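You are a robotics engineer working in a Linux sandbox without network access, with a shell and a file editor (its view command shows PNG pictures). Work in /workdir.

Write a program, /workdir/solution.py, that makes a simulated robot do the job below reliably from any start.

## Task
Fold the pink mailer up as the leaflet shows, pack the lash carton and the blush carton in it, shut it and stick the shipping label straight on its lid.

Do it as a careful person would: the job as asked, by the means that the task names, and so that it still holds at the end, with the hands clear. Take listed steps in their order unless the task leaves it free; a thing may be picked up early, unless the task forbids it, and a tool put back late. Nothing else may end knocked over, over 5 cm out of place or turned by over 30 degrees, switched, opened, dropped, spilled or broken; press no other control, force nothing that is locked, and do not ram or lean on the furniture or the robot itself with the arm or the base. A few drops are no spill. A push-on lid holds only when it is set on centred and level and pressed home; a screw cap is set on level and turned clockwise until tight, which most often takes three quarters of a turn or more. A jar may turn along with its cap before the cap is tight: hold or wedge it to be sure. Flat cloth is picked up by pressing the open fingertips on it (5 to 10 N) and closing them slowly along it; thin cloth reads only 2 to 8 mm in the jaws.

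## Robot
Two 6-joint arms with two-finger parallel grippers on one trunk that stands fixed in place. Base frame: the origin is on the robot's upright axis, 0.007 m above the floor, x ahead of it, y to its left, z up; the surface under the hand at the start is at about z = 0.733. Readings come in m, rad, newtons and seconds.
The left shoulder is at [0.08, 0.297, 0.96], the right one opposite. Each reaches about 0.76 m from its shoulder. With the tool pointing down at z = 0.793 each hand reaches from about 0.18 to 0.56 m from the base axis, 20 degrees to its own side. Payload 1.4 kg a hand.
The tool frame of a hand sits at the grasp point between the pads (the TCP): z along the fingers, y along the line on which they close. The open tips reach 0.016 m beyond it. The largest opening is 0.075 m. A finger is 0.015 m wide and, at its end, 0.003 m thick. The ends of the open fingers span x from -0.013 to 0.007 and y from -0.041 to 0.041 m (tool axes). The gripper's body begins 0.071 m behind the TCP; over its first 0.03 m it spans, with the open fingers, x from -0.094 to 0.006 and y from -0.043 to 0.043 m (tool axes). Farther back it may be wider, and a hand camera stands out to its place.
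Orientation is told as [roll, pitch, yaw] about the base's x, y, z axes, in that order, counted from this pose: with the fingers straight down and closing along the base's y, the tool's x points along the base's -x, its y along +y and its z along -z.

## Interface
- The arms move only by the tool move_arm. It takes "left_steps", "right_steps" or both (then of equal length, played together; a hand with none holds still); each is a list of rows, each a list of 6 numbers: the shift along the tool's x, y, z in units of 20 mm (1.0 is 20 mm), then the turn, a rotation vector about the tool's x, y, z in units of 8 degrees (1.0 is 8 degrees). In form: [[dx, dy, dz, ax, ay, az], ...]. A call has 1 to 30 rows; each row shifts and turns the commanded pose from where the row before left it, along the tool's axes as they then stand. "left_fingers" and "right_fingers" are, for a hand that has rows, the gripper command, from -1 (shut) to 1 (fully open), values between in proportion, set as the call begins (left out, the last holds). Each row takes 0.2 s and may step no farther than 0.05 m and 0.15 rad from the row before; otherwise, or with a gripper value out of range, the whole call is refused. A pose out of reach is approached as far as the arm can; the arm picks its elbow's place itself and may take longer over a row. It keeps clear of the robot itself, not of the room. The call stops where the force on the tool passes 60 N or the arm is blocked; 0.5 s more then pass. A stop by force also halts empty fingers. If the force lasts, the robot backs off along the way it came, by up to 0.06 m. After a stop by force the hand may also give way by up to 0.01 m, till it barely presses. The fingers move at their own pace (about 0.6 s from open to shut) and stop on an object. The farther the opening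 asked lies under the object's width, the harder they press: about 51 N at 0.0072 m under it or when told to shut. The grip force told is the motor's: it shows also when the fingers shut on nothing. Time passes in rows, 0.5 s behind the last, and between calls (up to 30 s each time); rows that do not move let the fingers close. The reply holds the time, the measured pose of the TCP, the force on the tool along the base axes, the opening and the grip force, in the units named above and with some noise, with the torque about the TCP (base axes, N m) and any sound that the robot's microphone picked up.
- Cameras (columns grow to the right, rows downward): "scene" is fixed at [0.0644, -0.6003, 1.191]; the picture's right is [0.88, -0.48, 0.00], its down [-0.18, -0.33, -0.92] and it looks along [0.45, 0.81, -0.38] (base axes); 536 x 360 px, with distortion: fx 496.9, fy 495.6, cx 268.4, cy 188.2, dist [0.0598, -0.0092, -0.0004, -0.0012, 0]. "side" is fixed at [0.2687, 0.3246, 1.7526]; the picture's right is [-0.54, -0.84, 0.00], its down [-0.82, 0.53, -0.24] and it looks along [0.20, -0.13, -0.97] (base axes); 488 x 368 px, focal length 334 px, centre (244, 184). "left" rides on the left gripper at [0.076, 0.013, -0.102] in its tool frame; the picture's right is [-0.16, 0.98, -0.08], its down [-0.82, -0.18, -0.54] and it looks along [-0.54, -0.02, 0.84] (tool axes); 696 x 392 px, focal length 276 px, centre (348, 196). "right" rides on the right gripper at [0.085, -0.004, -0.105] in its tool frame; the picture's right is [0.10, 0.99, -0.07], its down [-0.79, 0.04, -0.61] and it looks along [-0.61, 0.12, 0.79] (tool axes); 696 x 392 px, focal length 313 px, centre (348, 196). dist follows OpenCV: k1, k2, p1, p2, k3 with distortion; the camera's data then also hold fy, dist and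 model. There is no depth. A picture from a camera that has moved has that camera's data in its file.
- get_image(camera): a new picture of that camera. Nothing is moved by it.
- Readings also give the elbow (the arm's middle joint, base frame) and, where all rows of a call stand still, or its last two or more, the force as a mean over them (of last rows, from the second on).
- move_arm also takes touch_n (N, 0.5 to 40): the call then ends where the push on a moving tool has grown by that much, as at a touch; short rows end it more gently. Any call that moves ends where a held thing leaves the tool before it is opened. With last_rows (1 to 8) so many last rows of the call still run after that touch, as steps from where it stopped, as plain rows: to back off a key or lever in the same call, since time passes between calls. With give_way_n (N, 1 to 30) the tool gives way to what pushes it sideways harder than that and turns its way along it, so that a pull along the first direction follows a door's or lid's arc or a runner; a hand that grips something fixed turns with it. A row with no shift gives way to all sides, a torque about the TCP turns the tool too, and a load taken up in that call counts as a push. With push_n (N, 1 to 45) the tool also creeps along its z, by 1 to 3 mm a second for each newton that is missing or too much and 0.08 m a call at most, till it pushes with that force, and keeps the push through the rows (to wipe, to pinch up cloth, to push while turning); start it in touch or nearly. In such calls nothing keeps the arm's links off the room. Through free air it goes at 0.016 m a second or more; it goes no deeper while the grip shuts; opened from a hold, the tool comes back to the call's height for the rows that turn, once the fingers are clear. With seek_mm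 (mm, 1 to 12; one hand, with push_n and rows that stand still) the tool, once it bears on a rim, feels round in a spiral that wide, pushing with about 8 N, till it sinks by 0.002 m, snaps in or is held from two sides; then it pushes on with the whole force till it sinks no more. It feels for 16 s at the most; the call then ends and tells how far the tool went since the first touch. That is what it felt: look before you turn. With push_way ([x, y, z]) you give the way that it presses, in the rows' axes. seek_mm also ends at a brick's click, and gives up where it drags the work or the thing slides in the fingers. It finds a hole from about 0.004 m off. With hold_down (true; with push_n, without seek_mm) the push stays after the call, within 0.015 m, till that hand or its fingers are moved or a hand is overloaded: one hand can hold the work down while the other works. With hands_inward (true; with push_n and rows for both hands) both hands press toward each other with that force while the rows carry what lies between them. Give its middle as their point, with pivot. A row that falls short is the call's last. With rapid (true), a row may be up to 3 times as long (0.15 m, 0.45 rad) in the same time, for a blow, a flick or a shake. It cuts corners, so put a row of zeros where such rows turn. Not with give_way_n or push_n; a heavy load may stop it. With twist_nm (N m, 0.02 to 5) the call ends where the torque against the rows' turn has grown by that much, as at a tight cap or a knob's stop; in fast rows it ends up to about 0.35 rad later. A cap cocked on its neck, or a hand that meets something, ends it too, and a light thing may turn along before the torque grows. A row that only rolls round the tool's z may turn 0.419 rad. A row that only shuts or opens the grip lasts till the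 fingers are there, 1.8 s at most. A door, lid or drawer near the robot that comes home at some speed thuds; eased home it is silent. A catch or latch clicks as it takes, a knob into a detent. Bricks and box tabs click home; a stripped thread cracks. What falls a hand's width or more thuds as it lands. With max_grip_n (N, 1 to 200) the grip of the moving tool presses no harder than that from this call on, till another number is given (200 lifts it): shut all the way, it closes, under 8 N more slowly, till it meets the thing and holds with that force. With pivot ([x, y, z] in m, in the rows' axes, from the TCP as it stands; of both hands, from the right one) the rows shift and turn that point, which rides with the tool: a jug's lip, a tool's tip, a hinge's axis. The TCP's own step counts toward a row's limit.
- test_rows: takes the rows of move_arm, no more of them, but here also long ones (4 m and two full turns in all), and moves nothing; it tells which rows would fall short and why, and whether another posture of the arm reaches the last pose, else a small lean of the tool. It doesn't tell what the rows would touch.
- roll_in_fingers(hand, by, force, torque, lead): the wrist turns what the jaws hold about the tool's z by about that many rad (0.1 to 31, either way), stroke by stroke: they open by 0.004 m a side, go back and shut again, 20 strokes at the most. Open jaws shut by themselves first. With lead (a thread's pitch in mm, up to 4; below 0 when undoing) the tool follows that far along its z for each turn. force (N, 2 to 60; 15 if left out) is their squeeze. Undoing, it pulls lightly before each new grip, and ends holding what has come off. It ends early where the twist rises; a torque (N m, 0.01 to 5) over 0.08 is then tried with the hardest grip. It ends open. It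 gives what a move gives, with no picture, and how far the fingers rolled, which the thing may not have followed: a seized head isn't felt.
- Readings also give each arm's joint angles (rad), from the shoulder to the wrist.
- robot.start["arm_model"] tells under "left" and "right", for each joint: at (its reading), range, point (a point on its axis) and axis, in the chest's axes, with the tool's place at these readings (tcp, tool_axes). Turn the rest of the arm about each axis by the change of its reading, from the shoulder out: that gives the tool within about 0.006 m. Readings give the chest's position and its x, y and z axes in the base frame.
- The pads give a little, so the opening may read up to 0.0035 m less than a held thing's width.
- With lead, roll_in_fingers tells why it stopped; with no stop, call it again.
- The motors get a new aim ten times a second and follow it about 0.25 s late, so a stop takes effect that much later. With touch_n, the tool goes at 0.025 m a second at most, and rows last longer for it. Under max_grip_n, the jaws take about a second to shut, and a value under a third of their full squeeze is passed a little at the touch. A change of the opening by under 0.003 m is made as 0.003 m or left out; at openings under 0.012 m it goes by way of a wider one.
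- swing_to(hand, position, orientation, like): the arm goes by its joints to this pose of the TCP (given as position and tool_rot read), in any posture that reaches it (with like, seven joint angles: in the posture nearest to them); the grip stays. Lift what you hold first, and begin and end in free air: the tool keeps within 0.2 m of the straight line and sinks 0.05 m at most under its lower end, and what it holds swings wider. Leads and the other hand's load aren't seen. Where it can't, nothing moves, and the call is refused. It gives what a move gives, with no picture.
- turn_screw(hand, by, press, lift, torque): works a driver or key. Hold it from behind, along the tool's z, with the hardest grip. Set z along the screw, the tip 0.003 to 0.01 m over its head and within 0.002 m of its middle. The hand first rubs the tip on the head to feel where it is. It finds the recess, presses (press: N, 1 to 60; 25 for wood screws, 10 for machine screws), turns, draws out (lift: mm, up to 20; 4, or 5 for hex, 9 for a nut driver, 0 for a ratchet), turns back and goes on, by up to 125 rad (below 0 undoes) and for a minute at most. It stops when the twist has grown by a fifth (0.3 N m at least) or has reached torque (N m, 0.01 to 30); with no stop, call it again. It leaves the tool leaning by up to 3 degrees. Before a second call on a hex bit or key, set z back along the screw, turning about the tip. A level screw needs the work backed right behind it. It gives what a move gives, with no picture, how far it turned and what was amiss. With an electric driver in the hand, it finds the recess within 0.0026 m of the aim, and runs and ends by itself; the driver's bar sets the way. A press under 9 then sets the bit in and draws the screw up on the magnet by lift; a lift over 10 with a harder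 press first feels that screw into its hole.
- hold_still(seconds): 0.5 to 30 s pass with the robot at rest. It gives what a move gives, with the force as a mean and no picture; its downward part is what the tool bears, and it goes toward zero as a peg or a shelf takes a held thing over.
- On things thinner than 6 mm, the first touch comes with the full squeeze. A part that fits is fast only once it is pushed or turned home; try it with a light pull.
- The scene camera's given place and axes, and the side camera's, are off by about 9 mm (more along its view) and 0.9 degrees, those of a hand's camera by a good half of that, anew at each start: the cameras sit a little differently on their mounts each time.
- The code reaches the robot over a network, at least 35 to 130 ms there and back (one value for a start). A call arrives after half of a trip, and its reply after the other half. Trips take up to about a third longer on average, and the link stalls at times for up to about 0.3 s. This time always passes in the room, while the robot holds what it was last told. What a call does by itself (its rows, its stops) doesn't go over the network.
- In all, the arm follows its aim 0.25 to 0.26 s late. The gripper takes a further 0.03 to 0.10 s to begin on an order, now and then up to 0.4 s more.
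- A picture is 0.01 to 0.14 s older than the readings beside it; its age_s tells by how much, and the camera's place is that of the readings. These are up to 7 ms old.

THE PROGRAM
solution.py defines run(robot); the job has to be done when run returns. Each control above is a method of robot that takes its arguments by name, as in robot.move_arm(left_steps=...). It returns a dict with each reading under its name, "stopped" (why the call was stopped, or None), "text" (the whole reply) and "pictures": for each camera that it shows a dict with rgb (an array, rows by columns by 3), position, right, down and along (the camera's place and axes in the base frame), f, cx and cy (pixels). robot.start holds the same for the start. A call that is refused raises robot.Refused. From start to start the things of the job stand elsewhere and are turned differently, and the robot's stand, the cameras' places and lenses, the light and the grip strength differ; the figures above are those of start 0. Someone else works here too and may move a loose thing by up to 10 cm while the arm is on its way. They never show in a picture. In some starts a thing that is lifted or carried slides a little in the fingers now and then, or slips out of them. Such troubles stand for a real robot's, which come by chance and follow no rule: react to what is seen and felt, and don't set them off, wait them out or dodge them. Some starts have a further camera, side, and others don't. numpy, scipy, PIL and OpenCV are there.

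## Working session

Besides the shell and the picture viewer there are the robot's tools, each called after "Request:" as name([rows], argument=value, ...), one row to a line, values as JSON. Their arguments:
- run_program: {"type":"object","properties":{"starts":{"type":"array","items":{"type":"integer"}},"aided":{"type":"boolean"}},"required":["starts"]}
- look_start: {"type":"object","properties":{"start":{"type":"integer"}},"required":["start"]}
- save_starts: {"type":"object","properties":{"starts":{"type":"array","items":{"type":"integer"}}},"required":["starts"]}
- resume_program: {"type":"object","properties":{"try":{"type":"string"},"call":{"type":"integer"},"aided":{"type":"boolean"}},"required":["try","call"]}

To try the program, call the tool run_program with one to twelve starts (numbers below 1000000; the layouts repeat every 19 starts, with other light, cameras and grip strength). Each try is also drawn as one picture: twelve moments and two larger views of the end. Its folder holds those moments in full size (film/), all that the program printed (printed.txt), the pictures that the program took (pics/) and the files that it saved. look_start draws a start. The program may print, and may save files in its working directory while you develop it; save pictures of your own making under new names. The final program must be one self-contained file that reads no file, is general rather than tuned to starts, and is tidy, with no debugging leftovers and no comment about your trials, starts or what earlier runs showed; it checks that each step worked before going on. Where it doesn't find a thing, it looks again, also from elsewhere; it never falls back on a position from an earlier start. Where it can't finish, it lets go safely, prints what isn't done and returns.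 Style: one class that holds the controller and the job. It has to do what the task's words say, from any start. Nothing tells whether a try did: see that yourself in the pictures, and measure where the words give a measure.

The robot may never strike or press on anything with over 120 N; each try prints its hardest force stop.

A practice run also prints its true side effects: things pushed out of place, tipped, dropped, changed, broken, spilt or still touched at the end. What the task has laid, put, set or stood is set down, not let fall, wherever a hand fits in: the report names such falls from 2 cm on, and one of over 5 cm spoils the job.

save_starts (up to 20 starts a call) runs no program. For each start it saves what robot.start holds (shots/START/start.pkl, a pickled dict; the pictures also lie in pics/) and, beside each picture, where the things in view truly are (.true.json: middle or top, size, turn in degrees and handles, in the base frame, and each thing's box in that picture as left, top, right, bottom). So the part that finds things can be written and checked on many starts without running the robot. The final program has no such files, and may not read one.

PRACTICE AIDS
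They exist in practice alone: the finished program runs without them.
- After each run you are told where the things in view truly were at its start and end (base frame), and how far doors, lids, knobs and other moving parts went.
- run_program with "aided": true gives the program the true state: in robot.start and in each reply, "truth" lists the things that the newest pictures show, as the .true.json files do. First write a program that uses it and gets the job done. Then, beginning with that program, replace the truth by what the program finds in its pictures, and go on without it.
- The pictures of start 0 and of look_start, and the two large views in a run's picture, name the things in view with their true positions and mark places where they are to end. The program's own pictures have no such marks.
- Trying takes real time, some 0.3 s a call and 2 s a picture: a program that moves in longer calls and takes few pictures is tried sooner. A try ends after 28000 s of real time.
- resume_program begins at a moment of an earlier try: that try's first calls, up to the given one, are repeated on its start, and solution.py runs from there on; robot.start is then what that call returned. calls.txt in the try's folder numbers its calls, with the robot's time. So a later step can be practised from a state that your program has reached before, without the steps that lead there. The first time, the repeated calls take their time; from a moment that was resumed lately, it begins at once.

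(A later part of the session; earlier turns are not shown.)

```bash
cd /workdir && cat > x.sh <<'EOF'
#!/bin/bash
# x.sh run from to : log lines between two call numbers
awk -v a=$2 -v b=$3 '/^\[/{n=substr($1,2)+0} n>=a&&n<=b' /workdir/runs/$1/out.txt | grep -v "\] seen" | sed -E "s/ F\[[^]]*\]//g; s/^\[([0-9]+) [0-9.]+\]/\1/; s/ (${H:-lbe|lfe|llw|l})=-?[0-9]+//g; s/\[ /[/g" | tr -s ' ' | cut -c1-${W:-150}
EOF
chmod +x x.sh; H='lfe|llw' ./x.sh 096_start201 103 112;  H='lfe|llw' ./x.sh 096_start201 132 139; echo; ./x.sh 096_start201 148 152;  ./x.sh 096_start201 168 172; echo; ./x.sh 096_start200 164 181; echo;  ./x.sh 096_start200 209 227
```

```text
103 swung l[1 -3 -7] w9.3 r[-4 -5 1] w2.1 box[-2 -22 51] 0 tilt42 bw=30 fw=95 lbe=21
104 swung l[-1 -4 -8] w9.3 r[-5 -6 3] w2.1 box[-4 -32 61] 0 tilt53 bw=34 fw=108 lbe=21
105 lid l[-1 -4 -9] w2.1 r[-5 -6 3] w2.1 box[-4 -32 61] 0 tilt53 bw=34 fw=108 lbe=21
106 bend (124, 0, 4.5, 1.5) l[5 -5 3] w2.1 r[15 -7 -15] w2.1 box[14 -24 37] 2 tilt9 bw=119 fw=76 lbe=22 low=-11 l=-3
107 bend (130, -12, 11, 6) l[-7 8 7] w2.4 r[1 -2 7] w2.4 box[-5 -2 8] 5 bw=116 fw=62 lbe=20 low=-8 lwt=8 l=4
108 bend (140, -42, 8, 13) l[-6 12 8] w2.1 r[0 -3 2] w2.1 box[-5 -3 3] 4 tilt2 bw=114 fw=62 lbe=18 low=-6 lwt=5 l=-13
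 ! 109 152.2 ['stops so far: 1', 'stopped in row 3 (left hand): the arm was blocked; the commanded pose is now the measured one']
TROUBLE bend:1283 <raise_back_wall:1289 <raise_walls:1665 a move fell short (stopped in row 3 (left hand): the arm was blocked; the commanded pose is 
 ! 110 153.7 ['stops so far: 1']
 ! 111 154.7 ['stops so far: 1']
 ! 112 155.7 ['stops so far: 1']
 ! 113 158.4 ['stops so far: 1']
 ! 114 159.6 ['stops so far: 1']
 ! 115 160.7 ['stops so far: 1']
 ! 116 161.9 ['stops so far: 1']
 ! 117 164.7 ['stops so far: 1']
 ! 118 165.8 ['stops so far: 1']
132 lid l[-5 -1 -23] w2.4 r[-2 1 3] w2.1 box[-4 -24 64] -2 tilt51 bw=42 fw=107 lbe=16 low=-3 l=-8
 ! 133 199.4 ['the right forearm leant on something, up to 5 N', 'stops so far: 1']
133 bend (124, 0, 4.5, 1.5) l[0 -7 0] w2.4 r[21 -11 -22] w2.4 box[11 -33 42] 3 tilt18 bw=108 fw=87 lbe=16 low=-4 l=-8
 ! 134 201.3 ['stops so far: 1']
134 bend (130, -12, 11, 6) l[-14 -14 -15] w2.4 r[6 -4 -2] w2.4 box[-11 -10 8] 8 tilt6 fw=67 lbe=9 low=-6 lwt=3 l=-26
 ! 135 202.7 ['stops so far: 1']
135 bend (140, -42, 8, 13) l[-18 -25 -32] w2.4 r[6 -5 -2] w2.7 box[-13 -13 1] 10 fw=62 lbe=-8 l=-51
 ! 136 204.0 ['stops so far: 1']
136 bend (148, -50, 3, 26) l[-18 -27 -34] w2.1 r[5 -3 -1] w2.7 box[-13 -14 0] 10 fw=62 lbe=-24 l=-57
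 ! 137 213.6 ['stops so far: 1']
137 held l[-19 -34 -44] w2.1 r[2 -5 -1] w2.7 box[-15 -16 0] 11 fw=62 lbe=-72 l=-72
 ! 138 215.6 ['stops so far: 1']
138 bend (100, -26, 0.5, 0) l[-16 -29 -36] w2.1 r[6 -1 0] w2.4 box[-5 -6 0] 5 bw=102 fw=61 lbe=-39 l=-34
 ! 139 217.1 ['stops so far: 1']
139 off l[-3 -12 -19] w39.9 box[-2 -1 3] 2 tilt2 bw=90 fw=61 lbe=-39 rbe=-39
 ! 140 217.9 ['stops so far: 1']
 ! 141 219.8 ['stops so far: 1']
 ! 142 222.0 ['stops so far: 1']
 ! 143 224.0 ['stops so far: 1']

150 grip l[0 -11 1] w2.1 box[3 -9 1] 1 bw=85 fw=65
 ! 151 234.6 ['stops so far: 1']
 ! 152 236.6 ['stops so far: 1']
152 hold l[1 -23 -1] w2.1 box[5 -24 0] 1 bw=85 fw=95
 ! 153 237.6 ['stops so far: 1']
168 at r[-1 1 3] w0.0 box[-1 1 0] -1 bw=81 fw=95 rbe=86
 ! 169 264.5 ['stops so far: 1']
169 90 r[14 -29 -1] w0.0 box[-7 9 0] 4 bw=81 fw=96 rbe=86 rfe=26
 ! 170 266.3 ['stops so far: 1']
170 140 r[36 -27 3] w0.0 box[-13 12 0] 5 bw=81 fw=96 rbe=86 rfe=27
 ! 171 268.4 ['stops so far: 1']
171 off r[0 1 -2] w0.0 box[-12 11 0] 4 bw=81 fw=95 rbe=86 rfe=27
 ! 172 269.6 ['stops so far: 1']
 ! 173 271.2 ['stops so far: 1']

164 under r[1 1 -1] w0.0 box[-1 1 0] 0 bw=86 fw=91 rbe=85 rfe=87 row=43
165 up r[-5 0 0] w0.0 box[-1 1 0] 0 bw=85 fw=91 rbe=90 rfe=90 riw=3 row=90 rwt=5
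166 open r[-11 1 2] w63.6 box[-1 1 0] 0 bw=85 fw=91 rbe=90 rfe=90 riw=9 row=90 rwt=14
167 55 r[-2 -1 -2] w63.6 box[-1 1 0] 0 bw=85 fw=91 rbe=90 rfe=90 riw=14 row=90 rwt=41
168 105 r[3 -1 -2] w57.6 box[-1 1 0] 0 bw=85 fw=91 rbe=89 rfe=89 riw=23 row=85 rwt=89
169 48 r[3 -4 -12] w47.8 box[-1 1 0] 0 bw=86 fw=91 rbe=90 rfe=90 riw=46 row=90 rwt=98
170 38 r[0 -11 -13] w37.7 box[-1 1 0] 0 bw=86 fw=91 rbe=90 rfe=90 riw=59 row=90 rwt=98
171 29 r[-3 -12 -4] w29.8 box[-1 1 0] 0 bw=86 fw=91 rbe=90 rfe=90 riw=63 row=90 rwt=98
172 soft 16 r[-12 -13 -11] w26.9 box[-2 3 2] 2 tilt2 bw=86 fw=91 rbe=89 rfe=90 riw=67 row=89 rwt=95
173 soft 30 r[-11 -12 -13] w24.3 box[-3 3 2] 2 tilt2 bw=86 fw=91 rbe=89 rfe=90 riw=76 row=89 rwt=89
174 soft 200 r[-9 -14 -12] w19.7 box[-3 3 2] 1 tilt1 bw=86 fw=91 rbe=90 rfe=90 riw=91 row=90 rwt=77
175 soft 200 r[-7 -12 -15] w18.0 box[-3 3 3] 2 tilt1 bw=86 fw=91 rbe=90 rfe=90 riw=96 row=90 rwt=75
176 pressed 14 r[-11 -12 3] w17.9 box[-2 2 0] 1 bw=86 fw=90 rbe=89 rfe=90 riw=97 row=89 rwt=75
177 pressed 22 r[-10 -12 -2] w18.4 box[-2 2 0] 1 bw=86 fw=89 rbe=89 rfe=90 riw=97 row=89 rwt=75
178 pressed 30 r[-11 -12 -7] w18.0 box[-2 2 0] 1 bw=86 fw=89 rbe=89 rfe=90 riw=97 row=89 rwt=75

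209 astride r[-3 -20 30] w33.7 box[-2 1 0] -0 bw=86 fw=90 rbe=104 rfe=96 riw=68 row=54 rwt=51
211 pulled r[-13 -7 46] w0.0 box[-2 1 0] -0 bw=86 fw=91 rbe=100 rfe=92 riw=66 row=52 rwt=54
213 under r[0 -3 -3] w0.0 box[-2 -0 0] -0 bw=86 fw=91 rbe=82 rfe=87 riw=55 row=45 rwt=52
214 up r[-13 -4 3] w0.0 box[-2 -0 0] -0 bw=86 fw=91 rbe=82 rfe=87 riw=55 row=45 rwt=52
215 open r[-11 -3 -4] w63.6 box[-2 -0 0] -0 bw=86 fw=90 rbe=82 rfe=87 riw=55 row=45 rwt=52
216 55 r[-5 -12 -13] w63.6 box[-2 -0 0] -0 bw=86 fw=90 rbe=82 rfe=86 riw=58 row=43 rwt=57
217 105 r[24 -11 -19] w59.7 box[-2 -0 0] -0 bw=87 fw=90 rbe=78 rfe=81 riw=68 row=13 rwt=68
218 48 r[34 -11 -20] w47.8 box[-2 -0 0] -0 bw=87 fw=90 rbe=86 rfe=86 riw=77 rwt=88
219 38 r[23 -11 -14] w37.7 box[-2 -0 0] -0 bw=87 fw=90 rbe=89 rfe=89 riw=89 rwt=93
220 29 r[11 -10 -5] w28.9 box[-2 -0 0] -0 bw=87 fw=90 rbe=87 rfe=89 riw=90 rwt=94
221 soft 16 r[-5 2 2] w2.6 box[-2 -0 0] -0 bw=85 fw=90 rbe=92 rfe=92 riw=90 row=14 rwt=92
222 pressed 14 r[-8 -2 4] w2.7 box[-2 -0 0] -0 bw=92 fw=91 rbe=91 rfe=90 riw=94 row=9 rwt=84
223 pressed 22 r[-8 -4 -2] w3.1 box[-2 -0 0] -0 bw=92 fw=91 rbe=91 rfe=90 riw=96 row=10 rwt=86
224 pressed 30 r[-8 -5 -6] w3.1 box[-2 -0 0] -0 bw=92 fw=91 rbe=91 rfe=90 riw=96 row=10 rwt=86
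```

```bash
cd /workdir && sed -i "s/not l.startswith(('left_','right_','chest','time','taken'))/not l.startswith(('left_','right_','chest','time','taken','stops so'))/" dev/devlib.py; sed -i 's/grep -v "\\] seen"/grep -vE "\\] seen|\\[.stops so far: .*. *\\]$"/' x.sh; grep -E "^\[(10[5-8]|13[2-7]) " runs/096_start201/out.txt | cut -c1-110;  grep -E "^\[(10[0-5]) " runs/096_start200/out.txt | cut -c1-170; cat > t70.py <<'EOF'
from lib import *
import sys
L=pickle.load(open(f'runs/{sys.argv[1]}/log.pkl','rb'))
for name,k,r,st in L:
    if name in('move_arm','hold_still') and int(sys.argv[2])<=r['n']<=int(sys.argv[3]):
        d=pickle.loads(st); j=MailerJob.__new__(MailerJob); j.reading=r; s=str(r['n'])
        for h in sys.argv[4:]:
            q=j.read_joints(h); c=arm_joints(h,d['aim'][h])[0]; F=arm_frames(h,q); p=carry(F[6],TIP)
            J=np.array([joint_torques(F,p,e[:3],e[3:]) for e in np.eye(6)]).T; w=np.linalg.solve(J,(c-q)*STIFFNESS); R=d['box'][:3,:3].T
            s+=f" q{(q/DEG).round()} d{((c-q)/DEG).round()} F{R@w[:3]} T{R@w[3:]/100} gap{np.linalg.norm((d['aim'][h]-F[6])[:3,3]):.0f}"
        print(s.replace('.  ',' ').replace('. ',' ').replace('.]',']').replace('  ',' '))
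EOF
python3 t70.py 096_start201 105 109 left; python3 t70.py 096_start201 133 137 left; python3 t70.py 096_start200 101 105 left; grep -h -B1 -A3 -i "flat" runs/06[7-9]*/out.txt runs/07[0-2]*/out.txt | grep -oE "^\[[0-9]+ [0-9.]+\] [a-z0-9]+|lfe=-?[0-9]+|fw=[0-9]+" | tr '\n' ' ' | cut -c1-900
```

```text
[105 145.6] lid l[-1 -4 -9] F[-0 0 1] w2.1 r[-5 -6 3] F[ 1 -1 -0] w2.1 box[ -4 -32 61] 0 tilt53 bw=34 fw=108 l
[106 147.6] bend (124, 0, 4.5, 1.5) l[ 5 -5 3] F[-3 3 4] w2.1 r[ 15 -7 -15] F[ 1 -4 -3] w2.1 box[ 14 -24 37] 2
[107 149.1] bend (130, -12, 11, 6) l[-7 8 7] F[-0 5 15] w2.4 r[ 1 -2 7] F[ 9 -11 7] w2.4 box[-5 -2 8] 5 bw=116
[108 150.5] bend (140, -42, 8, 13) l[-6 12 8] F[-1 2 17] w2.1 r[ 0 -3 2] F[ 6 -10 4] w2.1 box[-5 -3 3] 4 tilt2
[132 197.3] lid l[ -5 -1 -23] F[-2 3 -1] w2.4 r[-2 1 3] F[ 2 -2 1] w2.1 box[ -4 -24 64] -2 tilt51 bw=42 fw=107
[133 199.4] bend (124, 0, 4.5, 1.5) l[ 0 -7 0] F[-4 7 5] w2.4 r[ 21 -11 -22] F[ 4 -3 -4] w2.4 box[ 11 -33 42] 
[134 201.3] bend (130, -12, 11, 6) l[-14 -14 -15] F[-7 10 5] w2.4 r[ 6 -4 -2] F[ 5 -11 4] w2.4 box[-11 -10 8] 
[135 202.7] bend (140, -42, 8, 13) l[-18 -25 -32] F[-2 8 6] w2.4 r[ 6 -5 -2] F[ 4 -8 6] w2.7 box[-13 -13 1] 10
[136 204.0] bend (148, -50, 3, 26) l[-18 -27 -34] F[ 1 10 16] w2.1 r[ 5 -3 -1] F[ 4 -5 8] w2.7 box[-13 -14 0] 
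[137 213.6] held l[-19 -34 -44] F[ 4 10 9] w2.1 r[ 2 -5 -1] F[ 3 -6 8] w2.7 box[-15 -16 0] 11 fw=62 lbe=-72 lf
[100 134.8] lid l[ 0 -4 -7] F[ 0 -0 -0] w2.0 r[ 0 -5 -3] F[ 1 -1 0] w2.0 box[ -4 -33 57] 1 tilt51 bw=36 fw=106 lbe=21 llw=10
[101 136.9] bend (124, 0, 4.5, 1.5) l[ 6 -2 -2] F[-3 5 2] w2.0 r[ 13 -4 -16] F[ 4 -5 -2] w2.2 box[ 7 -21 32] 2 tilt2 bw=123 fw=66 lbe=21 lfe=17 llw=8 low=-12
[102 138.3] bend (130, -12, 11, 6) l[ 8 -7 5] F[ 2 5 16] w2.4 r[18 -2 -1] F[ 12 -15 14] w2.6 box[ 3 -8 4] 8 tilt2 bw=119 fw=62 lbe=17 lfe=17 llw=5 low=-8 lwt=6
[103 139.7] bend (140, -42, 8, 13) l[ 8 -4 10] F[ 1 4 18] w2.4 r[18 -1 -1] F[ 8 -10 11] w2.4 box[ 3 -8 4] 8 tilt2 bw=123 fw=62 lbe=15 lfe=17 llw=4 low=-8 l=-26
[104 141.1] bend (148, -50, 3, 26) l[ 6 -12 -2] F[ 1 1 31] w2.6 r[16 0 -1] F[ 7 -10 12] w2.6 box[ 3 -8 0] 8 bw=139 fw=61 lfe=17 llw=3 l=-43
[105 150.6] held l[ 5 -20 -21] F[ 4 6 16] w2.2 r[16 0 -1] F[ 4 -4 7] w2.4 box[ 3 -8 0] 8 bw=162 fw=61 lbe=-78 lfe=17 llw=3 l=-69
105 q[ 2 11 15 -45 -59 -67] d[-0 -0 0 0 -0 0] F[ 1.9 -2.9 0.4] T[4.8 1.6 7.1] gap4
106 q[  0  3 68 -125 -60 -68] d[-1 1 2 5 -0 2] F[ 5 -5 -4.8] T[ 4 -3.2 11.4] gap41
107 q[  1 11 61 -121 -56 -66] d[-2 5 5 20 -6 7] F[ 2.9 -2.8 -18.2] T[ -4.7 -16.3 -10.9] gap134
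108 q[ 1 16 41 -86 -56 -67] d[-1 6 5 20 5 6] F[ 1.1 -3 -19.4] T[-12.5 -4.9 -9.9] gap141
109 q[ 2 15 42 -92 -57 -68] d[-1 10 8 24 20 5] F[ 5.1  2.4 -37.2] T[-6.2 0.2 -1.2] gap205
133 q[ -1 -5 73 -124 -51 -59] d[-0 4 3 -1 -6 -2] F[ 5.2 11.8 -43.6] T[ 46.4 -82.1 -5.8] gap41
134 q[  0  5 69 -121 -49 -57] d[ -1 6 3 14 -11 3] F[ 2.4 10 -35.2] T[ 3 -49.1 -27.9] gap111
135 q[ 1 12 50 -88 -50 -57] d[-1 4 3 16 -2 1] F[ -3.8  1.2 -10.8] T[-22.8 -7.6 -27.1] gap99
136 q[ 1 14 52 -89 -48 -58] d[-0 6 5 16 11 1] F[ -3.8 -0.6 -22.8] T[-11.4 -3.6 -12.8] gap129
137 q[ 1 15 52 -89 -47 -58] d[ 0 5 4 16 10 1] F[ -6 -2.6 -17.3] T[-10.6 -3.1 -10.8] gap119
101 q[  6  3 66 -118 -64 -72] d[-0 -0 2 7 -1 2] F[ -4.3 -10  7.6] T[-11.1 18.7 -4.2] gap37
102 q[  5 10 60 -111 -63 -72] d[-1 4 4 19 -1 7] F[ -4.2 -0.5 -16.1] T[-12.6 -15.1 -20.3] gap113
103 q[ 5 16 39 -77 -63 -72] d[-1 5 4 17 12 5] F[ -2.8  0.2 -17.3] T[-21.1  1.3 -23.2] gap125
104 q[ 6 18 42 -78 -62 -73] d[-0 7 5 14 24 3] F[ -1.5  1.1 -26 ] T[-15  8.4 -12.2] gap146
105 q[ 5 20 42 -77 -59 -73] d[ 0 5 5 14 22 4] F[ -2.3 -5.5 -17 ] T[-7.2 14.5 1.2] gap131
```

```bash
cd /workdir && python3 - <<'EOF'
from ed import sub
sub('e_fold',"""        bend((62, 0, 0, 130, -12, 11, 6))
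        bend((62, 0, 0, 140, -42, 8, 13))
""","""        bend((O('f0',60), O('h0',48), O('t0',-16), O('b0',126), O('l0',-4), O('p0',8), O('q0',2)))
        bend((O('f0',60), O('h1',12), O('t1',0), O('b1',140), O('l1',-16), O('p1',9), O('q1',5)))
        bend((O('f0',60), 0, 0, 142, O('l2',-22), O('p2',7), O('q2',13)))
        bend((62, 0, 0, 142, -42, O('p3',5), O('q3',18)))
""")
EOF
./b.sh 99; export DROP=' F\[.*?\]| w[\d.]+| (llw|lfe|rbe|lwt|liw|low)=-?\d+|bend \(.*?\)|box\[.*?\] -?\d+|[LR]\.(pad|tip)>\S+|\|';  W=420 python3 sw.py placed 'bend \(1[234]' n=9 k=1 fails=1 crease=0.55,1 muc=0.45,0.9,1.3 | cut -d';' -f2-6
```

```text
 l[5 -8 -1] r[8 -3 -7] tilt6 bw=136 fw=56 lbe=3 l=-9 ; l[-1 -7 -8] r[2 -3 -1] tilt2 bw=137 fw=59 l=-13 ; l[-2 -3 0] r[0 0 4] bw=139 fw=59 l=-18 ; l[-2 -1 0] r[0 2 3] bw=139 fw=61 l=-39 ; l[-2 3 5] r[-1 2 3] bw=140 fw=61 lbe=-3 l=-41 
 l[7 -8 2] r[10 -3 -10] tilt5 bw=132 fw=61 lbe=9 l=-10 ; l[-1 -6 -7] r[1 -3 1] tilt3 bw=137 fw=59 l=-13 ; l[-2 -2 1] r[-3 0 6] tilt1 bw=139 fw=59 l=-18 ; l[-1 0 1] r[-3 2 3] bw=139 fw=61 l=-38 ; l[-1 3 5] r[-3 2 3] bw=141 fw=61 lbe=-3 l=-41 
0.55 1.3 :: 
 l[7 -7 4] r[14 -5 -13] tilt7 bw=124 fw=66 lbe=13 l=-6 ; l[-3 -4 -7] r[1 -4 0] tilt2 bw=133 fw=60 lbe=5 l=-9 ; l[-5 -1 -3] r[-4 1 3] bw=138 fw=59 l=-17 ; l[-4 0 -3] r[-3 3 3] bw=138 fw=61 l=-38 ; l[-4 2 2] r[-4 2 3] bw=140 fw=61 l=-40 
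 l[8 -5 8] r[15 -5 -15] tilt9 bw=119 fw=68 lbe=17 ; l[-3 2 0] r[-1 -1 4] tilt2 bw=129 fw=60 lbe=13 l=-4 ; l[-4 2 2] r[-6 -2 3] bw=133 fw=60 lbe=7 l=-10 ; l[-4 -1 -3] r[-5 0 2] bw=138 fw=61 l=-38 ; l[-4 1 2] r[-5 0 3] bw=140 fw=61 l=-40 
 l[9 -6 7] r[13 -5 -13] tilt7 bw=121 fw=65 lbe=17 ; l[-1 4 4] r[-1 1 5] tilt2 bw=129 fw=59 lbe=15 ; l[-1 6 9] r[-6 0 4] tilt1 bw=129 fw=60 lbe=10 l=-4 ; l[-2 2 1] r[-5 3 2] bw=138 fw=61 l=-36 ; l[-1 5 5] r[-5 3 2] bw=140 fw=61 l=-39 
```

```bash
cd /workdir && ./m.sh placed n=9 k=1 fails=1 crease=.55 muc=1.3 nokeep=1 | tail -6 | ./f.sh; export DROP=' F\[.*?\]| w[\d.]+| (llw|lfe|rbe|lwt|liw|low|fw)=-?\d+|bend \(.*?\)|box\[.*?\] -?\d+|[LR]\.(pad|tip)>\S+|\|';  for o in "q0=4.5 q1=6" "q0=6 p0=10 q1=7 p1=11 p2=9"; do W=420 python3 sw.py placed 'bend \(1[234]' n=9 k=1 fails=1 crease=0.55,1 muc=0.45,1.2 $o | cut -d';' -f2-5; done
```

```text
[35 96.5] swung l[ 0 -4 -2] w9.0 r[-1 -5 -4] w2.5 box[ -0 -23 45] 0 tilt42 bw=31 fw=97 llw=7 | L.fin>left_wing:1
[36 97.6] swung l[-1 -4 -3] w9.0 r[-1 -6 -1] w2.5 box[ -1 -31 55] 0 tilt52 bw=36 fw=108 llw=7 | L.fin>left_wing:1 
Trouble while raising the front and back walls: the left hand missed the lid's wing.
TROUBLE grip_card:1156 <raise_back_wall:1273 <raise_walls:1667 the left hand missed the lid's wing
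troubled:1913 <attempt:1787 <experiment:1946 Exception('too many')
took 10 s
 l[-2 -7 -8] r[1 -4 -1] tilt17 bw=138 ; l[-3 -6 -9] r[0 -2 1] tilt3 bw=137 l=-11 ; l[-2 -3 0] r[0 0 4] tilt1 bw=139 l=-18 ; l[-2 0 0] r[0 2 3] bw=139 l=-39 
 l[0 -7 -6] r[2 -2 -3] tilt12 bw=137 l=-5 ; l[-3 -4 -8] r[-2 -2 4] tilt4 bw=138 l=-10 ; l[-2 -2 0] r[-3 0 6] tilt1 bw=139 l=-18 ; l[-1 0 0] r[-3 2 3] bw=139 l=-38 
 l[-2 -6 -6] r[2 -4 -2] tilt11 bw=136 lbe=3 l=-3 ; l[-6 -3 -9] r[-2 -3 3] tilt4 bw=136 lbe=3 l=-8 ; l[-5 -1 -3] r[-3 1 3] bw=138 l=-17 ; l[-5 0 -3] r[-3 3 3] bw=138 l=-38 
 l[4 -5 3] r[8 -3 -8] tilt6 bw=128 lbe=16 ; l[-1 2 1] r[0 1 5] tilt2 bw=130 lbe=12 l=-4 ; l[-1 2 4] r[-5 0 3] bw=134 lbe=6 l=-10 ; l[-2 2 1] r[-5 3 2] bw=138 l=-37 
 l[-3 -8 -10] r[1 -3 0] tilt18 bw=139 ; l[-3 -7 -9] r[1 -2 3] tilt4 bw=138 l=-12 ; l[-2 -3 0] r[0 1 5] tilt1 bw=139 l=-19 ; l[-2 0 0] r[-1 3 3] bw=139 l=-39 
 l[-1 -8 -9] r[2 -3 -2] tilt15 bw=138 l=-3 ; l[-2 -7 -9] r[0 -2 3] tilt4 bw=138 l=-12 ; l[-2 -2 0] r[-2 2 7] tilt2 bw=139 l=-18 ; l[-1 0 0] r[-2 3 3] bw=139 l=-38 
 l[-3 -7 -9] r[2 -3 -2] tilt13 bw=137 l=-4 ; l[-6 -4 -10] r[-2 -2 5] tilt5 bw=137 l=-8 ; l[-5 -1 -3] r[-2 2 4] tilt1 bw=138 l=-18 ; l[-4 0 -3] r[-2 3 3] bw=138 l=-38 
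 l[0 -8 -7] r[2 -2 -2] tilt13 bw=137 lbe=3 l=-3 ; l[-3 -3 -6] r[-2 0 6] tilt5 bw=137 l=-8 ; l[-2 -2 1] r[-3 2 6] tilt2 bw=138 l=-17 ; l[-1 0 1] r[-3 3 3] bw=139 l=-37 
```

```bash
cd /workdir && python3 - <<'EOF'
from ed import sub
s=open('src/e_fold.py').read()
a=s.index("        bend((62, 25, 30, 96"); b=s.index("        for press in (26, 32)")
s=s[:a]+"""        bend((62, 25, 30, 96, 0, 4.5, 2.5), (66, 38, 10, 104, 0, 5.5, 3.5), (60, 48, -14, 126, -4, 10, 6))
        bend((60, 12, 0, 140, -14, 11, 7))
        bend((60, 0, 0, 142, -22, 8, 13), (62, 0, 0, 142, -42, 4, 18))
"""+s[b:]
open('src/e_fold.py','w').write(s)
sub('e_fold',"1 < self.grip(hand) < 7","1 < self.grip(hand) < 12")
EOF
grep -E "^\[(136|137|138|139) " runs/096_start200/out.txt | cut -c1-140; grep -E "^\[(168|169|170|171|178|179|180|221|222|223) " runs/096_start201/out.txt | cut -c1-140; grep -B1 -A1 -E "\] 90 [rl].*fe=[5-9]" runs/093_start22/out.txt runs/094*/out.txt | cut -d/ -f3- | cut -c1-140; python3 t70.py 096_start201 168 170 right;  python3 t70.py 096_start200 136 138 right; ls runs/096_start201/film; grep -E "^(169|170|179|180|189|190|222|223|232|233|242|243|275|276) " runs/096_start201/calls.txt | tr '\n' ' '
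```

```text
[136 197.3] at r[ 2 0 -2] F[ 4 -2 2] w0.0 box[-1 1 0] -0 bw=82 fw=91 lbe=-43 lfe=17 rbe=85
[137 199.9] 90 r[ -7 -10 0] F[ 4 -4 0] w0.0 box[-1 1 0] -0 bw=82 fw=91 lbe=-43 lfe=17 rbe=85 rfe=100
[138 201.7] 140 r[ 8 -3 0] F[3 2 0] w0.0 box[-1 -0 0] -0 bw=82 fw=92 lbe=-43 lfe=17 rbe=85 rfe=154
[139 203.7] off r[ 2 -2 -6] F[-1 1 -2] w0.0 box[-1 -0 0] -0 bw=82 fw=92 lbe=-43 lfe=17 rbe=85 rfe=81
[168 261.7] at r[-1 1 3] F[ 4 -1 2] w0.0 box[-1 1 0] -1 bw=81 fw=95 lbe=-39 lfe=15 rbe=86
[169 264.5] 90 r[ 14 -29 -1] F[ 9 -9 7] w0.0 box[-7 9 0] 4 bw=81 fw=96 lbe=-39 lfe=15 rbe=86 rfe=26
[170 266.3] 140 r[ 36 -27 3] F[11 -2 9] w0.0 box[-13 12 0] 5 bw=81 fw=96 lbe=-39 lfe=15 rbe=86 rfe=27
[171 268.4] off r[ 0 1 -2] F[-1 2 -1] w0.0 box[-12 11 0] 4 bw=81 fw=95 lbe=-39 lfe=15 rbe=86 rfe=27
[178 276.5] at r[0 0 0] F[ 1 -4 2] w0.0 box[-3 0 0] -0 bw=81 fw=95 lbe=-39 lfe=15 rbe=86 rfe=14
[179 279.0] 90 r[ 18 -45 0] F[ 9 -6 8] w0.0 box[-5 3 0] 1 bw=81 fw=96 lbe=-39 lfe=15 rbe=86 rfe=26
[180 280.8] 140 r[ 53 -33 8] F[16 -2 13] w0.0 box[-5 3 0] 1 bw=81 fw=96 lbe=-39 lfe=15 rbe=86 rfe=27
[221 333.6] at r[-1 3 3] F[ 1 -2 -1] w0.0 box[-2 -1 0] -0 bw=81 fw=95 lbe=-39 lfe=15 rbe=86 rfe=12
[222 336.1] 90 r[ 16 -30 -1] F[10 -8 8] w0.0 box[-6 7 0] 4 bw=81 fw=96 lbe=-39 lfe=15 rbe=86 rfe=28
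[223 337.9] 140 r[ 39 -27 4] F[12 -4 9] w0.0 box[-11 9 0] 5 bw=81 fw=96 lbe=-39 lfe=15 rbe=86 rfe=29
out.txt-[215 264.6] at l[ 0 0 -4] F[ 1 7 -1] w0.0 box[0 0 1] 0 tilt2 bw=88 fw=90 lbe=-38 llw=6 rbe=90 rfe=90 riw=88 row=90 rwt=91 BENT{'l': 
out.txt:[216 269.2] 90 l[7 5 3] F[-3 -1 -1] w0.0 box[-0 -1 1] 1 tilt1 bw=88 fw=90 lbe=111 lfe=18 rbe=90 rfe=90 riw=88 row=90 rwt=91
out.txt-[217 271.0] 140 l[6 8 7] F[-2 -3 2] w0.0 box[-0 -1 1] 1 tilt2 bw=88 fw=90 lbe=172 lfe=18 llw=6 rbe=90 rfe=90 riw=88 row=90 rwt=91
168 q[ 55 25 50 -123 -11 13] d[ 0 0 -0 0 0 1] F[-1 1.2 -2.2] T[ 1.2 -1 1.5] gap3
169 q[ 37 36 24 -91 24 -17] d[ 1 1 -2 -6 -0 1] F[-13.7 12.8 -7.8] T[-19.4 -14.2 14.9] gap32
170 q[ 39 42 9 -69 24 -24] d[ 3 2 -1 -6 1 1] F[-18  8.7 -9.7] T[-19.5 -20.4 17 ] gap32
136 q[ 55 29 44 -119 -11 16] d[ 0 -0 -0 1 -0 -0] F[-1 -0 0.9] T[-2.4 -3.6 -1.6] gap1
137 q[ 39 41 16 -94 22 -15] d[-0 0 -1 -0 1 -0] F[-3.4 4.8 -0.7] T[-10 -5.2  6.6] gap6
138 q[ 41 48 -0 -74 24 -22] d[ 2 1 -0 2 2 -1] F[-8.6 3.7 -2.9] T[-14.2 -14.4  8.8] gap24
00_0s.png
01_27s.png
02_67s.png
03_99s.png
04_132s.png
05_176s.png
06_257s.png
07_330s.png
08_386s.png
09_430s.png
10_488s.png
11_518s.png
169 264.5 s move_arm 170 266.3 s move_arm 179 279.0 s move_arm 180 280.8 s move_arm 189 293.4 s move_arm 190 295.3 s move_arm 222 336.1 s move_arm 223 337.9 s move_arm 232 350.5 s move_arm 233 352.4 s move_arm 242 365.0 s move_arm 243 366.9 s move_arm 275 407.7 s move_arm 276 409.5 s move_arm 
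```

```bash
cd /workdir && python3 - <<'EOF'
from ed import sub
sub('e_fold',"self.holding(hand, 90, 12.5)]}); status","self.holding(hand, O('ha',90), 12.5)]}); status")
EOF
./m.sh placed n=9 k=1 muc=0.9 | tail -4 | ./f.sh;  ./m.sh walls n=9 k=1 muc=1 mu=1.1 muf=1 ha=96 nokeep=1 | ./f.sh | head -40; python3 t60.py 096_start201 scene "[8,9,10]" v/a.png; python3 t70.py 096_start201 168 170 left;  python3 t70.py 096_start200 136 138 left
```

```text
[46 126.4] off l[0 0 1] w40.0 box[-3 2 -0] 0 bw=93 fw=61 lbe=9 llw=4 l=-23 rbe=-27 | 
DONE walls
took 16 s
[3 138.1] grip l[-1 0 1] w2.5 box[0 1 0] 0 bw=87 fw=61 llw=4 l=-23 rbe=-27 | 
[5 141.5] hold l[2 3 1] w2.5 box[ 3 4 -0] -0 bw=82 fw=95 llw=4 l=-23 rbe=-27 | 
[8 145.3] at r[-1 -3 0] w0.0 bw=82 fw=95 llw=3 l=-23 rbe=-26 BENT{'r': 6} | 
[9 149.8] 90 r[-3 7 6] w0.0 box[ 0 -2 -0] -0 bw=88 fw=95 llw=3 l=-23 rbe=102 | R.fing>right_back_ear:2 
[10 151.5] 140 r[12 14 8] w0.0 box[ 0 -2 -0] -0 bw=68 fw=95 llw=3 l=-23 rbe=144 | R.fing>right_back_ear:1
[11 154.6] off r[-1 1 3] w0.0 box[-0 -3 -0] 0 bw=70 fw=96 llw=3 l=-23 rbe=82 | 
[15 161.1] at r[0 1 2] w0.0 bw=70 fw=96 llw=3 l=-24 rbe=81 | 
[16 163.6] 90 r[ 15 -14 -1] w0.0 box[-3 1 -0] 1 bw=72 fw=96 llw=3 l=-24 rbe=81 rfe=58 | 
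[17 165.3] 140 r[41 0 1] w0.0 box[-9 4 -0] 1 bw=73 fw=96 llw=3 l=-24 rbe=81 rfe=62 | R.fing>right_front_ear:14
[18 167.2] off r[ 0 0 -2] w0.0 box[-8 4 -0] 1 bw=74 fw=96 llw=3 l=-24 rbe=81 rfe=61 | R.fing>right_front_ear:13 
[22 172.9] at r[0 0 2] w0.0 bw=74 fw=96 llw=3 l=-24 rbe=81 rfe=32 | 
[23 175.4] 90 r[ 16 -16 3] w0.0 bw=74 fw=96 llw=3 l=-24 rbe=81 rfe=61 | 
[24 177.1] 140 r[44 -1 4] w0.0 box[-5 2 -0] 1 bw=75 fw=96 llw=3 l=-24 rbe=81 rfe=65 | R.fing>right_front_ear:15
[25 179.0] off r[ 0 0 -2] w0.0 box[-4 2 -0] 0 bw=75 fw=96 llw=3 l=-24 rbe=81 rfe=66 | R.fing>right_front_ear:14 
[29 184.7] at r[0 0 2] w0.0 bw=75 fw=96 llw=3 l=-24 rbe=80 rfe=35 | 
[30 187.2] 90 r[ 14 -15 4] w0.0 bw=75 fw=96 l=-24 rbe=80 rfe=67 | 
[31 188.9] 140 r[43 0 4] w0.0 box[-2 1 -0] 0 bw=76 fw=96 l=-24 rbe=80 rfe=71 | R.fing>right_front_ear:14
[32 190.8] off r[ 0 0 -2] w0.0 box[-2 1 -0] 0 bw=76 fw=95 l=-24 rbe=80 rfe=72 | R.fing>right_front_ear:13 
[36 195.5] astride r[ 0 -3 0] w34.0 bw=76 fw=95 l=-24 rbe=80 rfe=70 | 
[38 198.5] pulled r[-3 -2 4] w5.2 box[2 0 2] -1 tilt2 bw=95 fw=97 l=-24 rfe=40 | 
[40 202.1] by r[1 1 1] w66.0 box[ 2 0 -0] -1 bw=90 fw=95 l=-23 rbe=82 rfe=39 | 
[42 205.1] lifted l[-2 -4 -5] w2.7 box[ 9 -7 33] -2 tilt5 bw=85 fw=46 l=-23 rbe=82 rfe=39 | 
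[43 206.2] at r[4 1 0] w66.0 box[ 7 -7 32] -1 tilt6 bw=85 fw=46 l=-23 rbe=81 rfe=39 | 
[45 210.2] pinch r[ 8 -2 -16] w2.4 l[2 6 3] w2.4 box[15 -1 4] -3 tilt2 bw=83 fw=93 l=-23 rbe=81 rfe=38 riw=7 row=4 rwt=30 | R.fin>right_inner:1 R.fing>right_inner:1
[46 212.9] up r[ 75 1 -38] w2.3 l[ 3 8 11] w2.8 box[18 2 13] -3 tilt7 bw=83 fw=91 low=6 l=-23 rbe=81 rfe=39 riw=5 row=6 | 
[48 216.1] off r[-2 1 0] w30.0 l[3 8 4] w2.5 box[15 2 3] -2 tilt2 bw=83 fw=94 l=-23 rbe=81 rfe=39 rwt=48 | 
Trouble while folding the right side: the outer wall stayed down.
TROUBLE build_side:1685 the outer wall stayed down
[63 233.4] grip l[-1 2 2] w2.5 box[-0 3 0] 0 bw=81 fw=67 l=-24 rbe=80 rfe=38 rwt=46 | 
[65 236.2] hold l[1 4 2] w2.5 box[ 2 4 -0] -0 bw=80 fw=95 l=-24 rbe=80 rfe=38 rwt=46 | 
[68 240.0] at r[0 0 2] w0.0 bw=80 fw=95 l=-24 rbe=80 rfe=38 rwt=45 | 
[69 242.5] 90 r[ 9 -11 5] w0.0 box[-2 1 -0] 1 bw=81 fw=95 l=-24 rbe=80 rfe=73 rwt=45 | 
[70 244.2] 140 r[36 5 3] w0.0 box[-6 1 -0] 1 bw=81 fw=95 l=-23 rbe=80 rfe=77 rwt=45 | 
[71 246.1] off r[ 1 0 -2] w0.0 box[-6 2 -0] 1 bw=81 fw=95 l=-23 rbe=80 rfe=77 rwt=45 | 
[75 250.8] astride r[ 0 -3 0] w34.0 bw=81 fw=95 l=-23 rbe=80 rfe=73 rwt=45 | 
[77 253.6] pulled r[-3 -1 4] w5.4 box[1 0 2] -0 tilt2 bw=95 fw=97 l=-23 rfe=43 rwt=45 | 
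[79 257.2] by r[1 1 1] w66.0 box[ 1 0 -0] -0 bw=90 fw=95 l=-23 rbe=82 rfe=43 rwt=44 | 
[81 260.2] lifted l[ -7 -11 -13] w2.6 box[ -6 -12 25] 0 tilt9 bw=85 fw=44 l=-23 rbe=82 rfe=43 row=-4 rwt=44 | 
[82 261.3] at r[ 1 -1 1] w66.0 box[ 0 -6 34] -0 tilt9 bw=84 fw=43 l=-23 rbe=81 rfe=43 rwt=43 | 
[84 265.5] pinch r[ 11 0 -13] w2.3 l[1 7 2] w2.4 box[ 6 2 -0] -2 bw=82 fw=94 l=-23 rbe=81 rfe=43 riw=-4 row=4 rwt=43 | 
168 q[ -6 24 37 -62 -40 -81] d[ 1 3 1 -2 7 -1] F[ -2.5  2.2 -15.1] T[-1.7 -4.2 -2.5] gap36
169 q[ -6 24 37 -64 -41 -78] d[-0 3 1 -2 6 -5] F[ -1.9  3.8 -13.6] T[ -5.9 -4 -13.2] gap29
170 q[ -5 24 37 -63 -40 -78] d[-1 2 1 -5 8 -4] F[ 2  2.2 -13.8] T[ 3.1 4.3 -4.6] gap30
136 q[ -2 25 36 -62 -40 -86] d[0 2 1 1 7 1] F[ -1.2  1.9 -10.8] T[-5.4 1.2 -2.1] gap36
137 q[ -2 25 36 -62 -40 -86] d[-0 2 1 -1 5 1] F[ 1.8 -0.1 -10.5] T[1.5 3 2.9] gap27
138 q[ -2 25 35 -62 -40 -86] d[ 0 2 1 -4 7 1] F[ 0.6 -0.3 -10.6] T[7.4 3 8 ] gap28Traceback (most recent call last):
  File "/workdir/t60.py", line 8, in <module>
    a=sys.argv; sheet(a[1],a[2],eval('np.s_['+a[3]+']'),a[4] if len(a)>4 else 'v/a.png')
                ~~~~~^^^^^^^^^^^^^^^^^^^^^^^^^^^^^^^^^^^^^^^^^^^^^^^^^^^^^^^^^^^^^^^^^^^
  File "/workdir/t60.py", line 3, in sheet
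    fs=sorted(glob.glob(f'runs/{run}/pics/*_{cam}.png'))[sel]; F=[]
       ~~~~~~~~~~~~~~~~~~~~~~~~~~~~~~~~~~~~~~~~~~~~~~~~~^^^^^
TypeError: list indices must be integers or slices, not list
```

View /workdir/v/a.png

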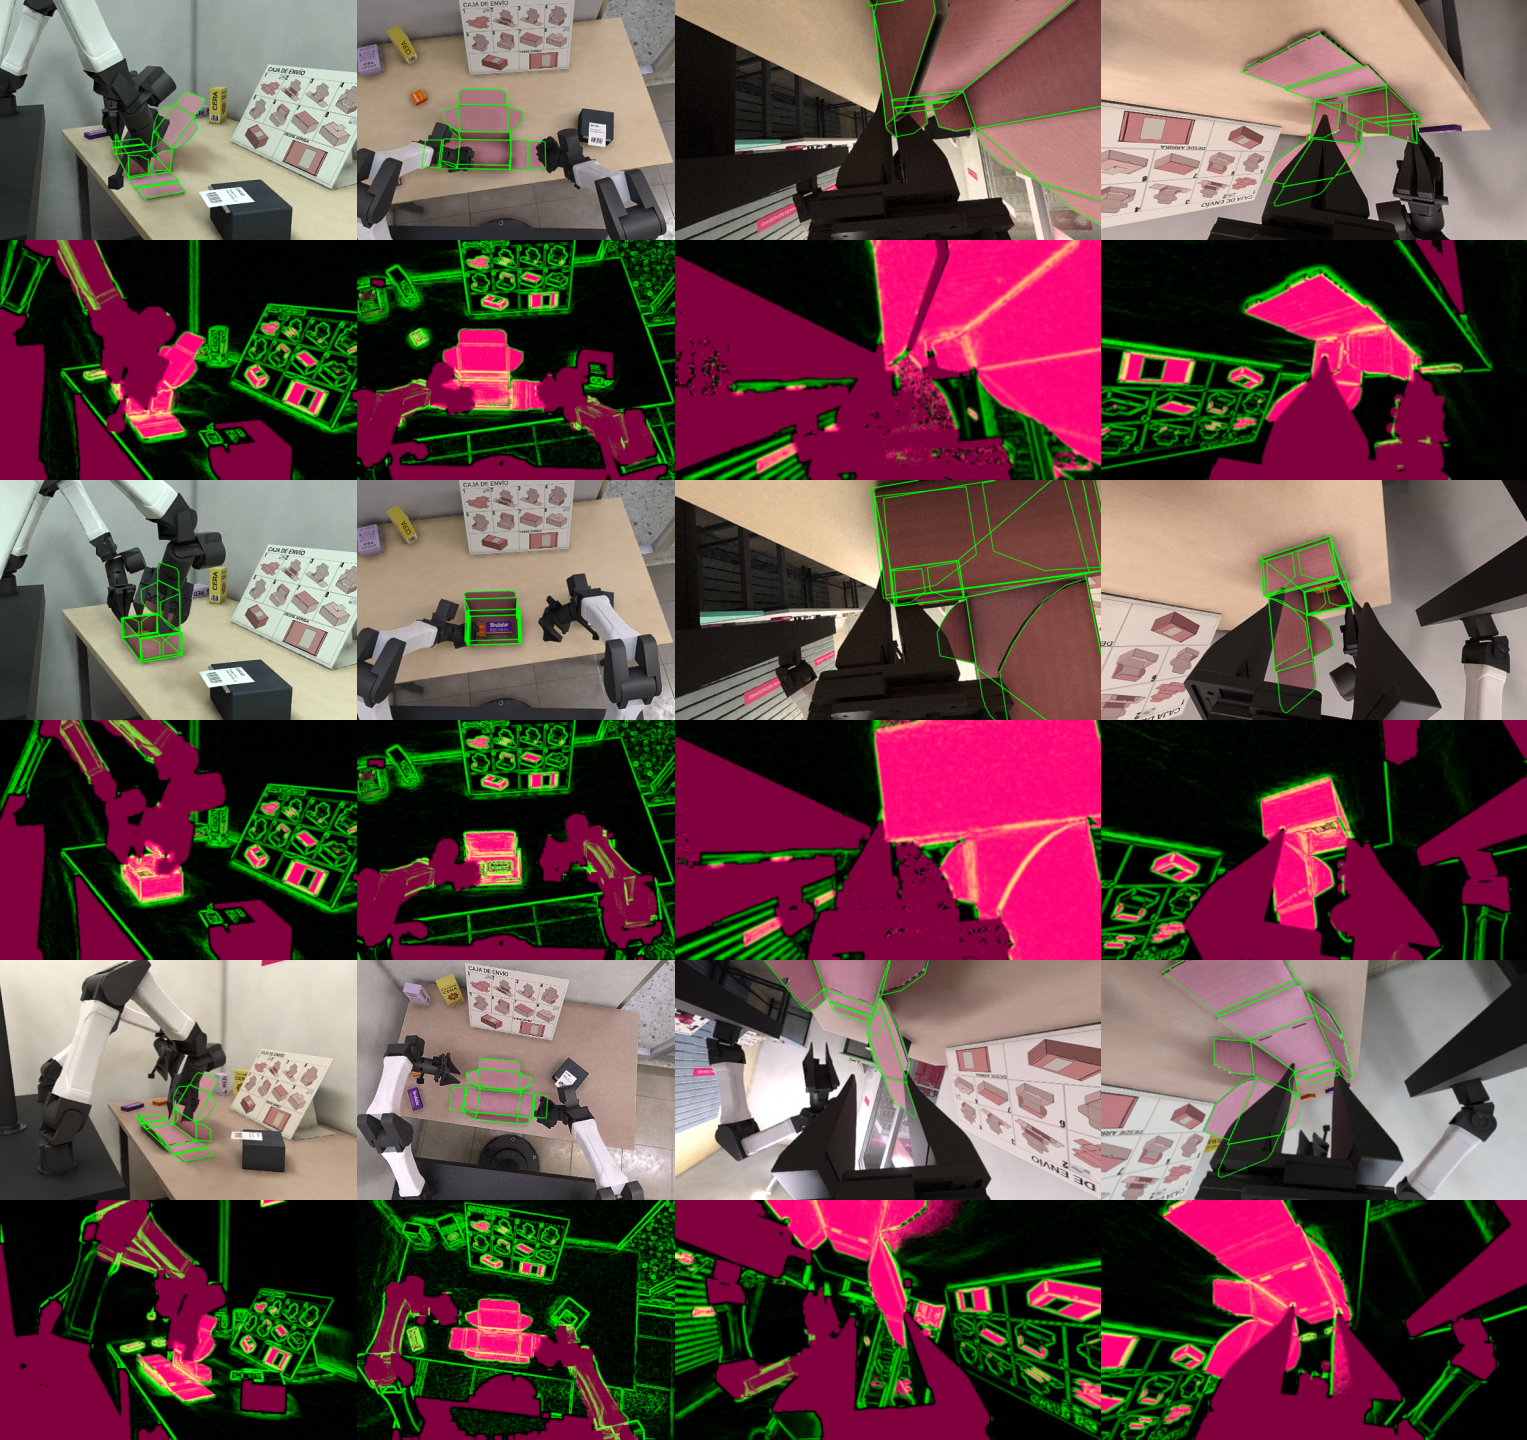

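```bash
cd /workdir && python3 - <<'EOF'
from ed import sub
sub('b_core','''    def note(self, reply):''','''    def anchor(self, hand):
        """In free air, brings the arm's own command back in step with the aim; a stop leaves them apart."""
        aim, self.adrift = self.aim[hand], self.adrift - {hand}
        self.note(self.robot.swing_to(hand=hand, position=(aim[:3, 3] / 1000).tolist(), like=list(self.reading[hand + "_joint angles"]),
                                      orientation=Rotation.from_matrix(aim[:3, :3] @ DOWN).as_euler("xyz").tolist()))

    def note(self, reply):''')
sub('b_core','''                slip = re.search''','''                self.adrift |= set(stops)
                slip = re.search''')
sub('b_core','self.rolled = set()','self.rolled, self.adrift = set(), set()')
EOF
cat > dev/x.py <<'EOF'
def experiment(j,tag):
    dprint([k for k in j.reading if 'joint' in k])
    def rep(t):
        dprint(t,j.reading['time'],*[((j.read_tool(h)-j.aim[h])[:3,3],(j.read_joints(h)-arm_joints(h,j.aim[h])[0])/DEG) for h in SIDE])
    def tour():
        for p in (lambda h:j.hover(h,400,150,60,-20,-25,10),lambda h:j.hover(h,400,230,140,0,-20,-80),j.stand_by):
            j.move(**{h:[p(h)] for h in SIDE}); rep('at')
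    tour()
    for h in SIDE: j.anchor(h)
    rep('anchored'); tour()
    j.aim['left']=j.aim['left']@nudge([10,10,-10,.05,.05,0]); j.move(left=[j.stand_by('left')]); rep('off'); j.anchor('left'); rep('anchored'); tour()
EOF
./build.sh dev/x.py
```

```text
(no output)
```

Request:
run_program(starts=[201], aided=true)

```text
start 201: the program ran to its end; ended at 26 s after 13 calls; force stops 0; side effects: none; picture: runs/097_start201/film.png
truly, at the start (base frame, m): pink mailer middle [0.342, 0.224, 0.747], turned -103.0 degrees; lash carton middle [0.593, 0.473, 0.754], turned 39.0 degrees; pink mailer inside top [0.346, 0.223, 0.749], turned -103.0 degrees; blush carton middle [0.294, 0.443, 0.754], turned 48.0 degrees; shipping label middle [0.499, -0.273, 0.821], turned -63.0 degrees; pink mailer right inner wall middle [0.299, 0.03, 0.747], turned to 0.0 degrees (shut 90.0, open 0.0); pink mailer left wall top middle [0.378, 0.385, 0.747], turned to 0.0 degrees (shut 90.0, open 0.0); pink mailer right wall top middle [0.306, 0.063, 0.747], turned to 0.0 degrees (shut 90.0, open 0.0); pink mailer left inner wall middle [0.385, 0.419, 0.747], turned to 0.0 degrees (shut 90.0, open 0.0); pink mailer left outer wall middle [0.37, 0.351, 0.747], turned to -0.0 degrees (shut 90.0, open 0.0); pink mailer left front ear middle [0.284, 0.36, 0.747], turned to -0.0 degrees (shut 90.0, open 0.0); pink mailer right outer wall middle [0.314, 0.097, 0.747], turned to -0.0 degrees (shut 90.0, open 0.0); pink mailer right front ear middle [0.231, 0.126, 0.747], turned to -0.0 degrees (shut 90.0, open 0.0); pink mailer right back ear middle [0.401, 0.088, 0.747], turned to 0.0 degrees (shut 90.0, open 0.0); pink mailer left back ear middle [0.453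, 0.323, 0.747], turned to 0.0 degrees (shut 90.0, open 0.0); pink mailer front wall middle [0.256, 0.243, 0.747], turned to 0.0 degrees (shut 90.0, open 0.0)
truly, at the end (base frame, m): pink mailer middle [0.342, 0.224, 0.747], turned -103.0 degrees; lash carton middle [0.593, 0.473, 0.754], turned 39.0 degrees; pink mailer inside top [0.346, 0.223, 0.749], turned -103.0 degrees; blush carton middle [0.294, 0.443, 0.754], turned 48.0 degrees; shipping label middle [0.499, -0.273, 0.821], turned -63.0 degrees; pink mailer back wall middle [0.428, 0.205, 0.747], turned to -0.0 degrees (shut 90.0, open 0.0); pink mailer right back ear middle [0.401, 0.088, 0.747], turned to 0.0 degrees (shut 90.0, open 0.0); label feeder middle [0.535, -0.254, 0.783], turned -63.0 degrees; pink mailer lid middle [0.512, 0.186, 0.747], turned to -0.0 degrees (shut 90.0, open 0.0); pink mailer right outer wall middle [0.314, 0.097, 0.747], turned to -0.0 degrees (shut 90.0, open 0.0); pink mailer front wall middle [0.256, 0.243, 0.747], turned to 0.0 degrees (shut 90.0, open 0.0); pink mailer left back ear middle [0.453, 0.323, 0.747], turned to 0.0 degrees (shut 90.0, open 0.0); pink mailer left outer wall middle [0.37, 0.351, 0.747], turned to -0.0 degrees (shut 90.0, open 0.0); pink mailer right wall top middle [0.306, 0.063, 0.747], turned to 0.0 degrees (shut 90.0, open 0.0); pink mailer right lid wing middle [0.489, 0.079, 0.747], turned to 0.0 degrees (shut 90.0, open 0.0); pink mailer right front ear middle [0.231, 0.126, 0.747], turned to -0.0 degrees (shut 90.0, open 0.0)
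truly, parts that move: pink mailer right inner wall turns from 90 (shut) to 0 (open) degrees: 0 at the start, 0 to 0 on the way, 0 at the end; pink mailer left wall top turns from 90 (shut) to 0 (open) degrees: 0 at the start, 0 to 0 on the way, 0 at the end; pink mailer right wall top turns from 90 (shut) to 0 (open) degrees: 0 at the start, 0 to 0 on the way, 0 at the end; pink mailer left inner wall turns from 90 (shut) to 0 (open) degrees: 0 at the start, 0 to 0 on the way, 0 at the end; pink mailer left outer wall turns from 90 (shut) to 0 (open) degrees: -0 at the start, -0 to -0 on the way, -0 at the end; pink mailer left front ear turns from 90 (shut) to 0 (open) degrees: -0 at the start, -0 to -0 on the way, -0 at the end; pink mailer right outer wall turns from 90 (shut) to 0 (open) degrees: -0 at the start, -0 to -0 on the way, -0 at the end; pink mailer right front ear turns from 90 (shut) to 0 (open) degrees: -0 at the start, -0 to -0 on the way, -0 at the end
```

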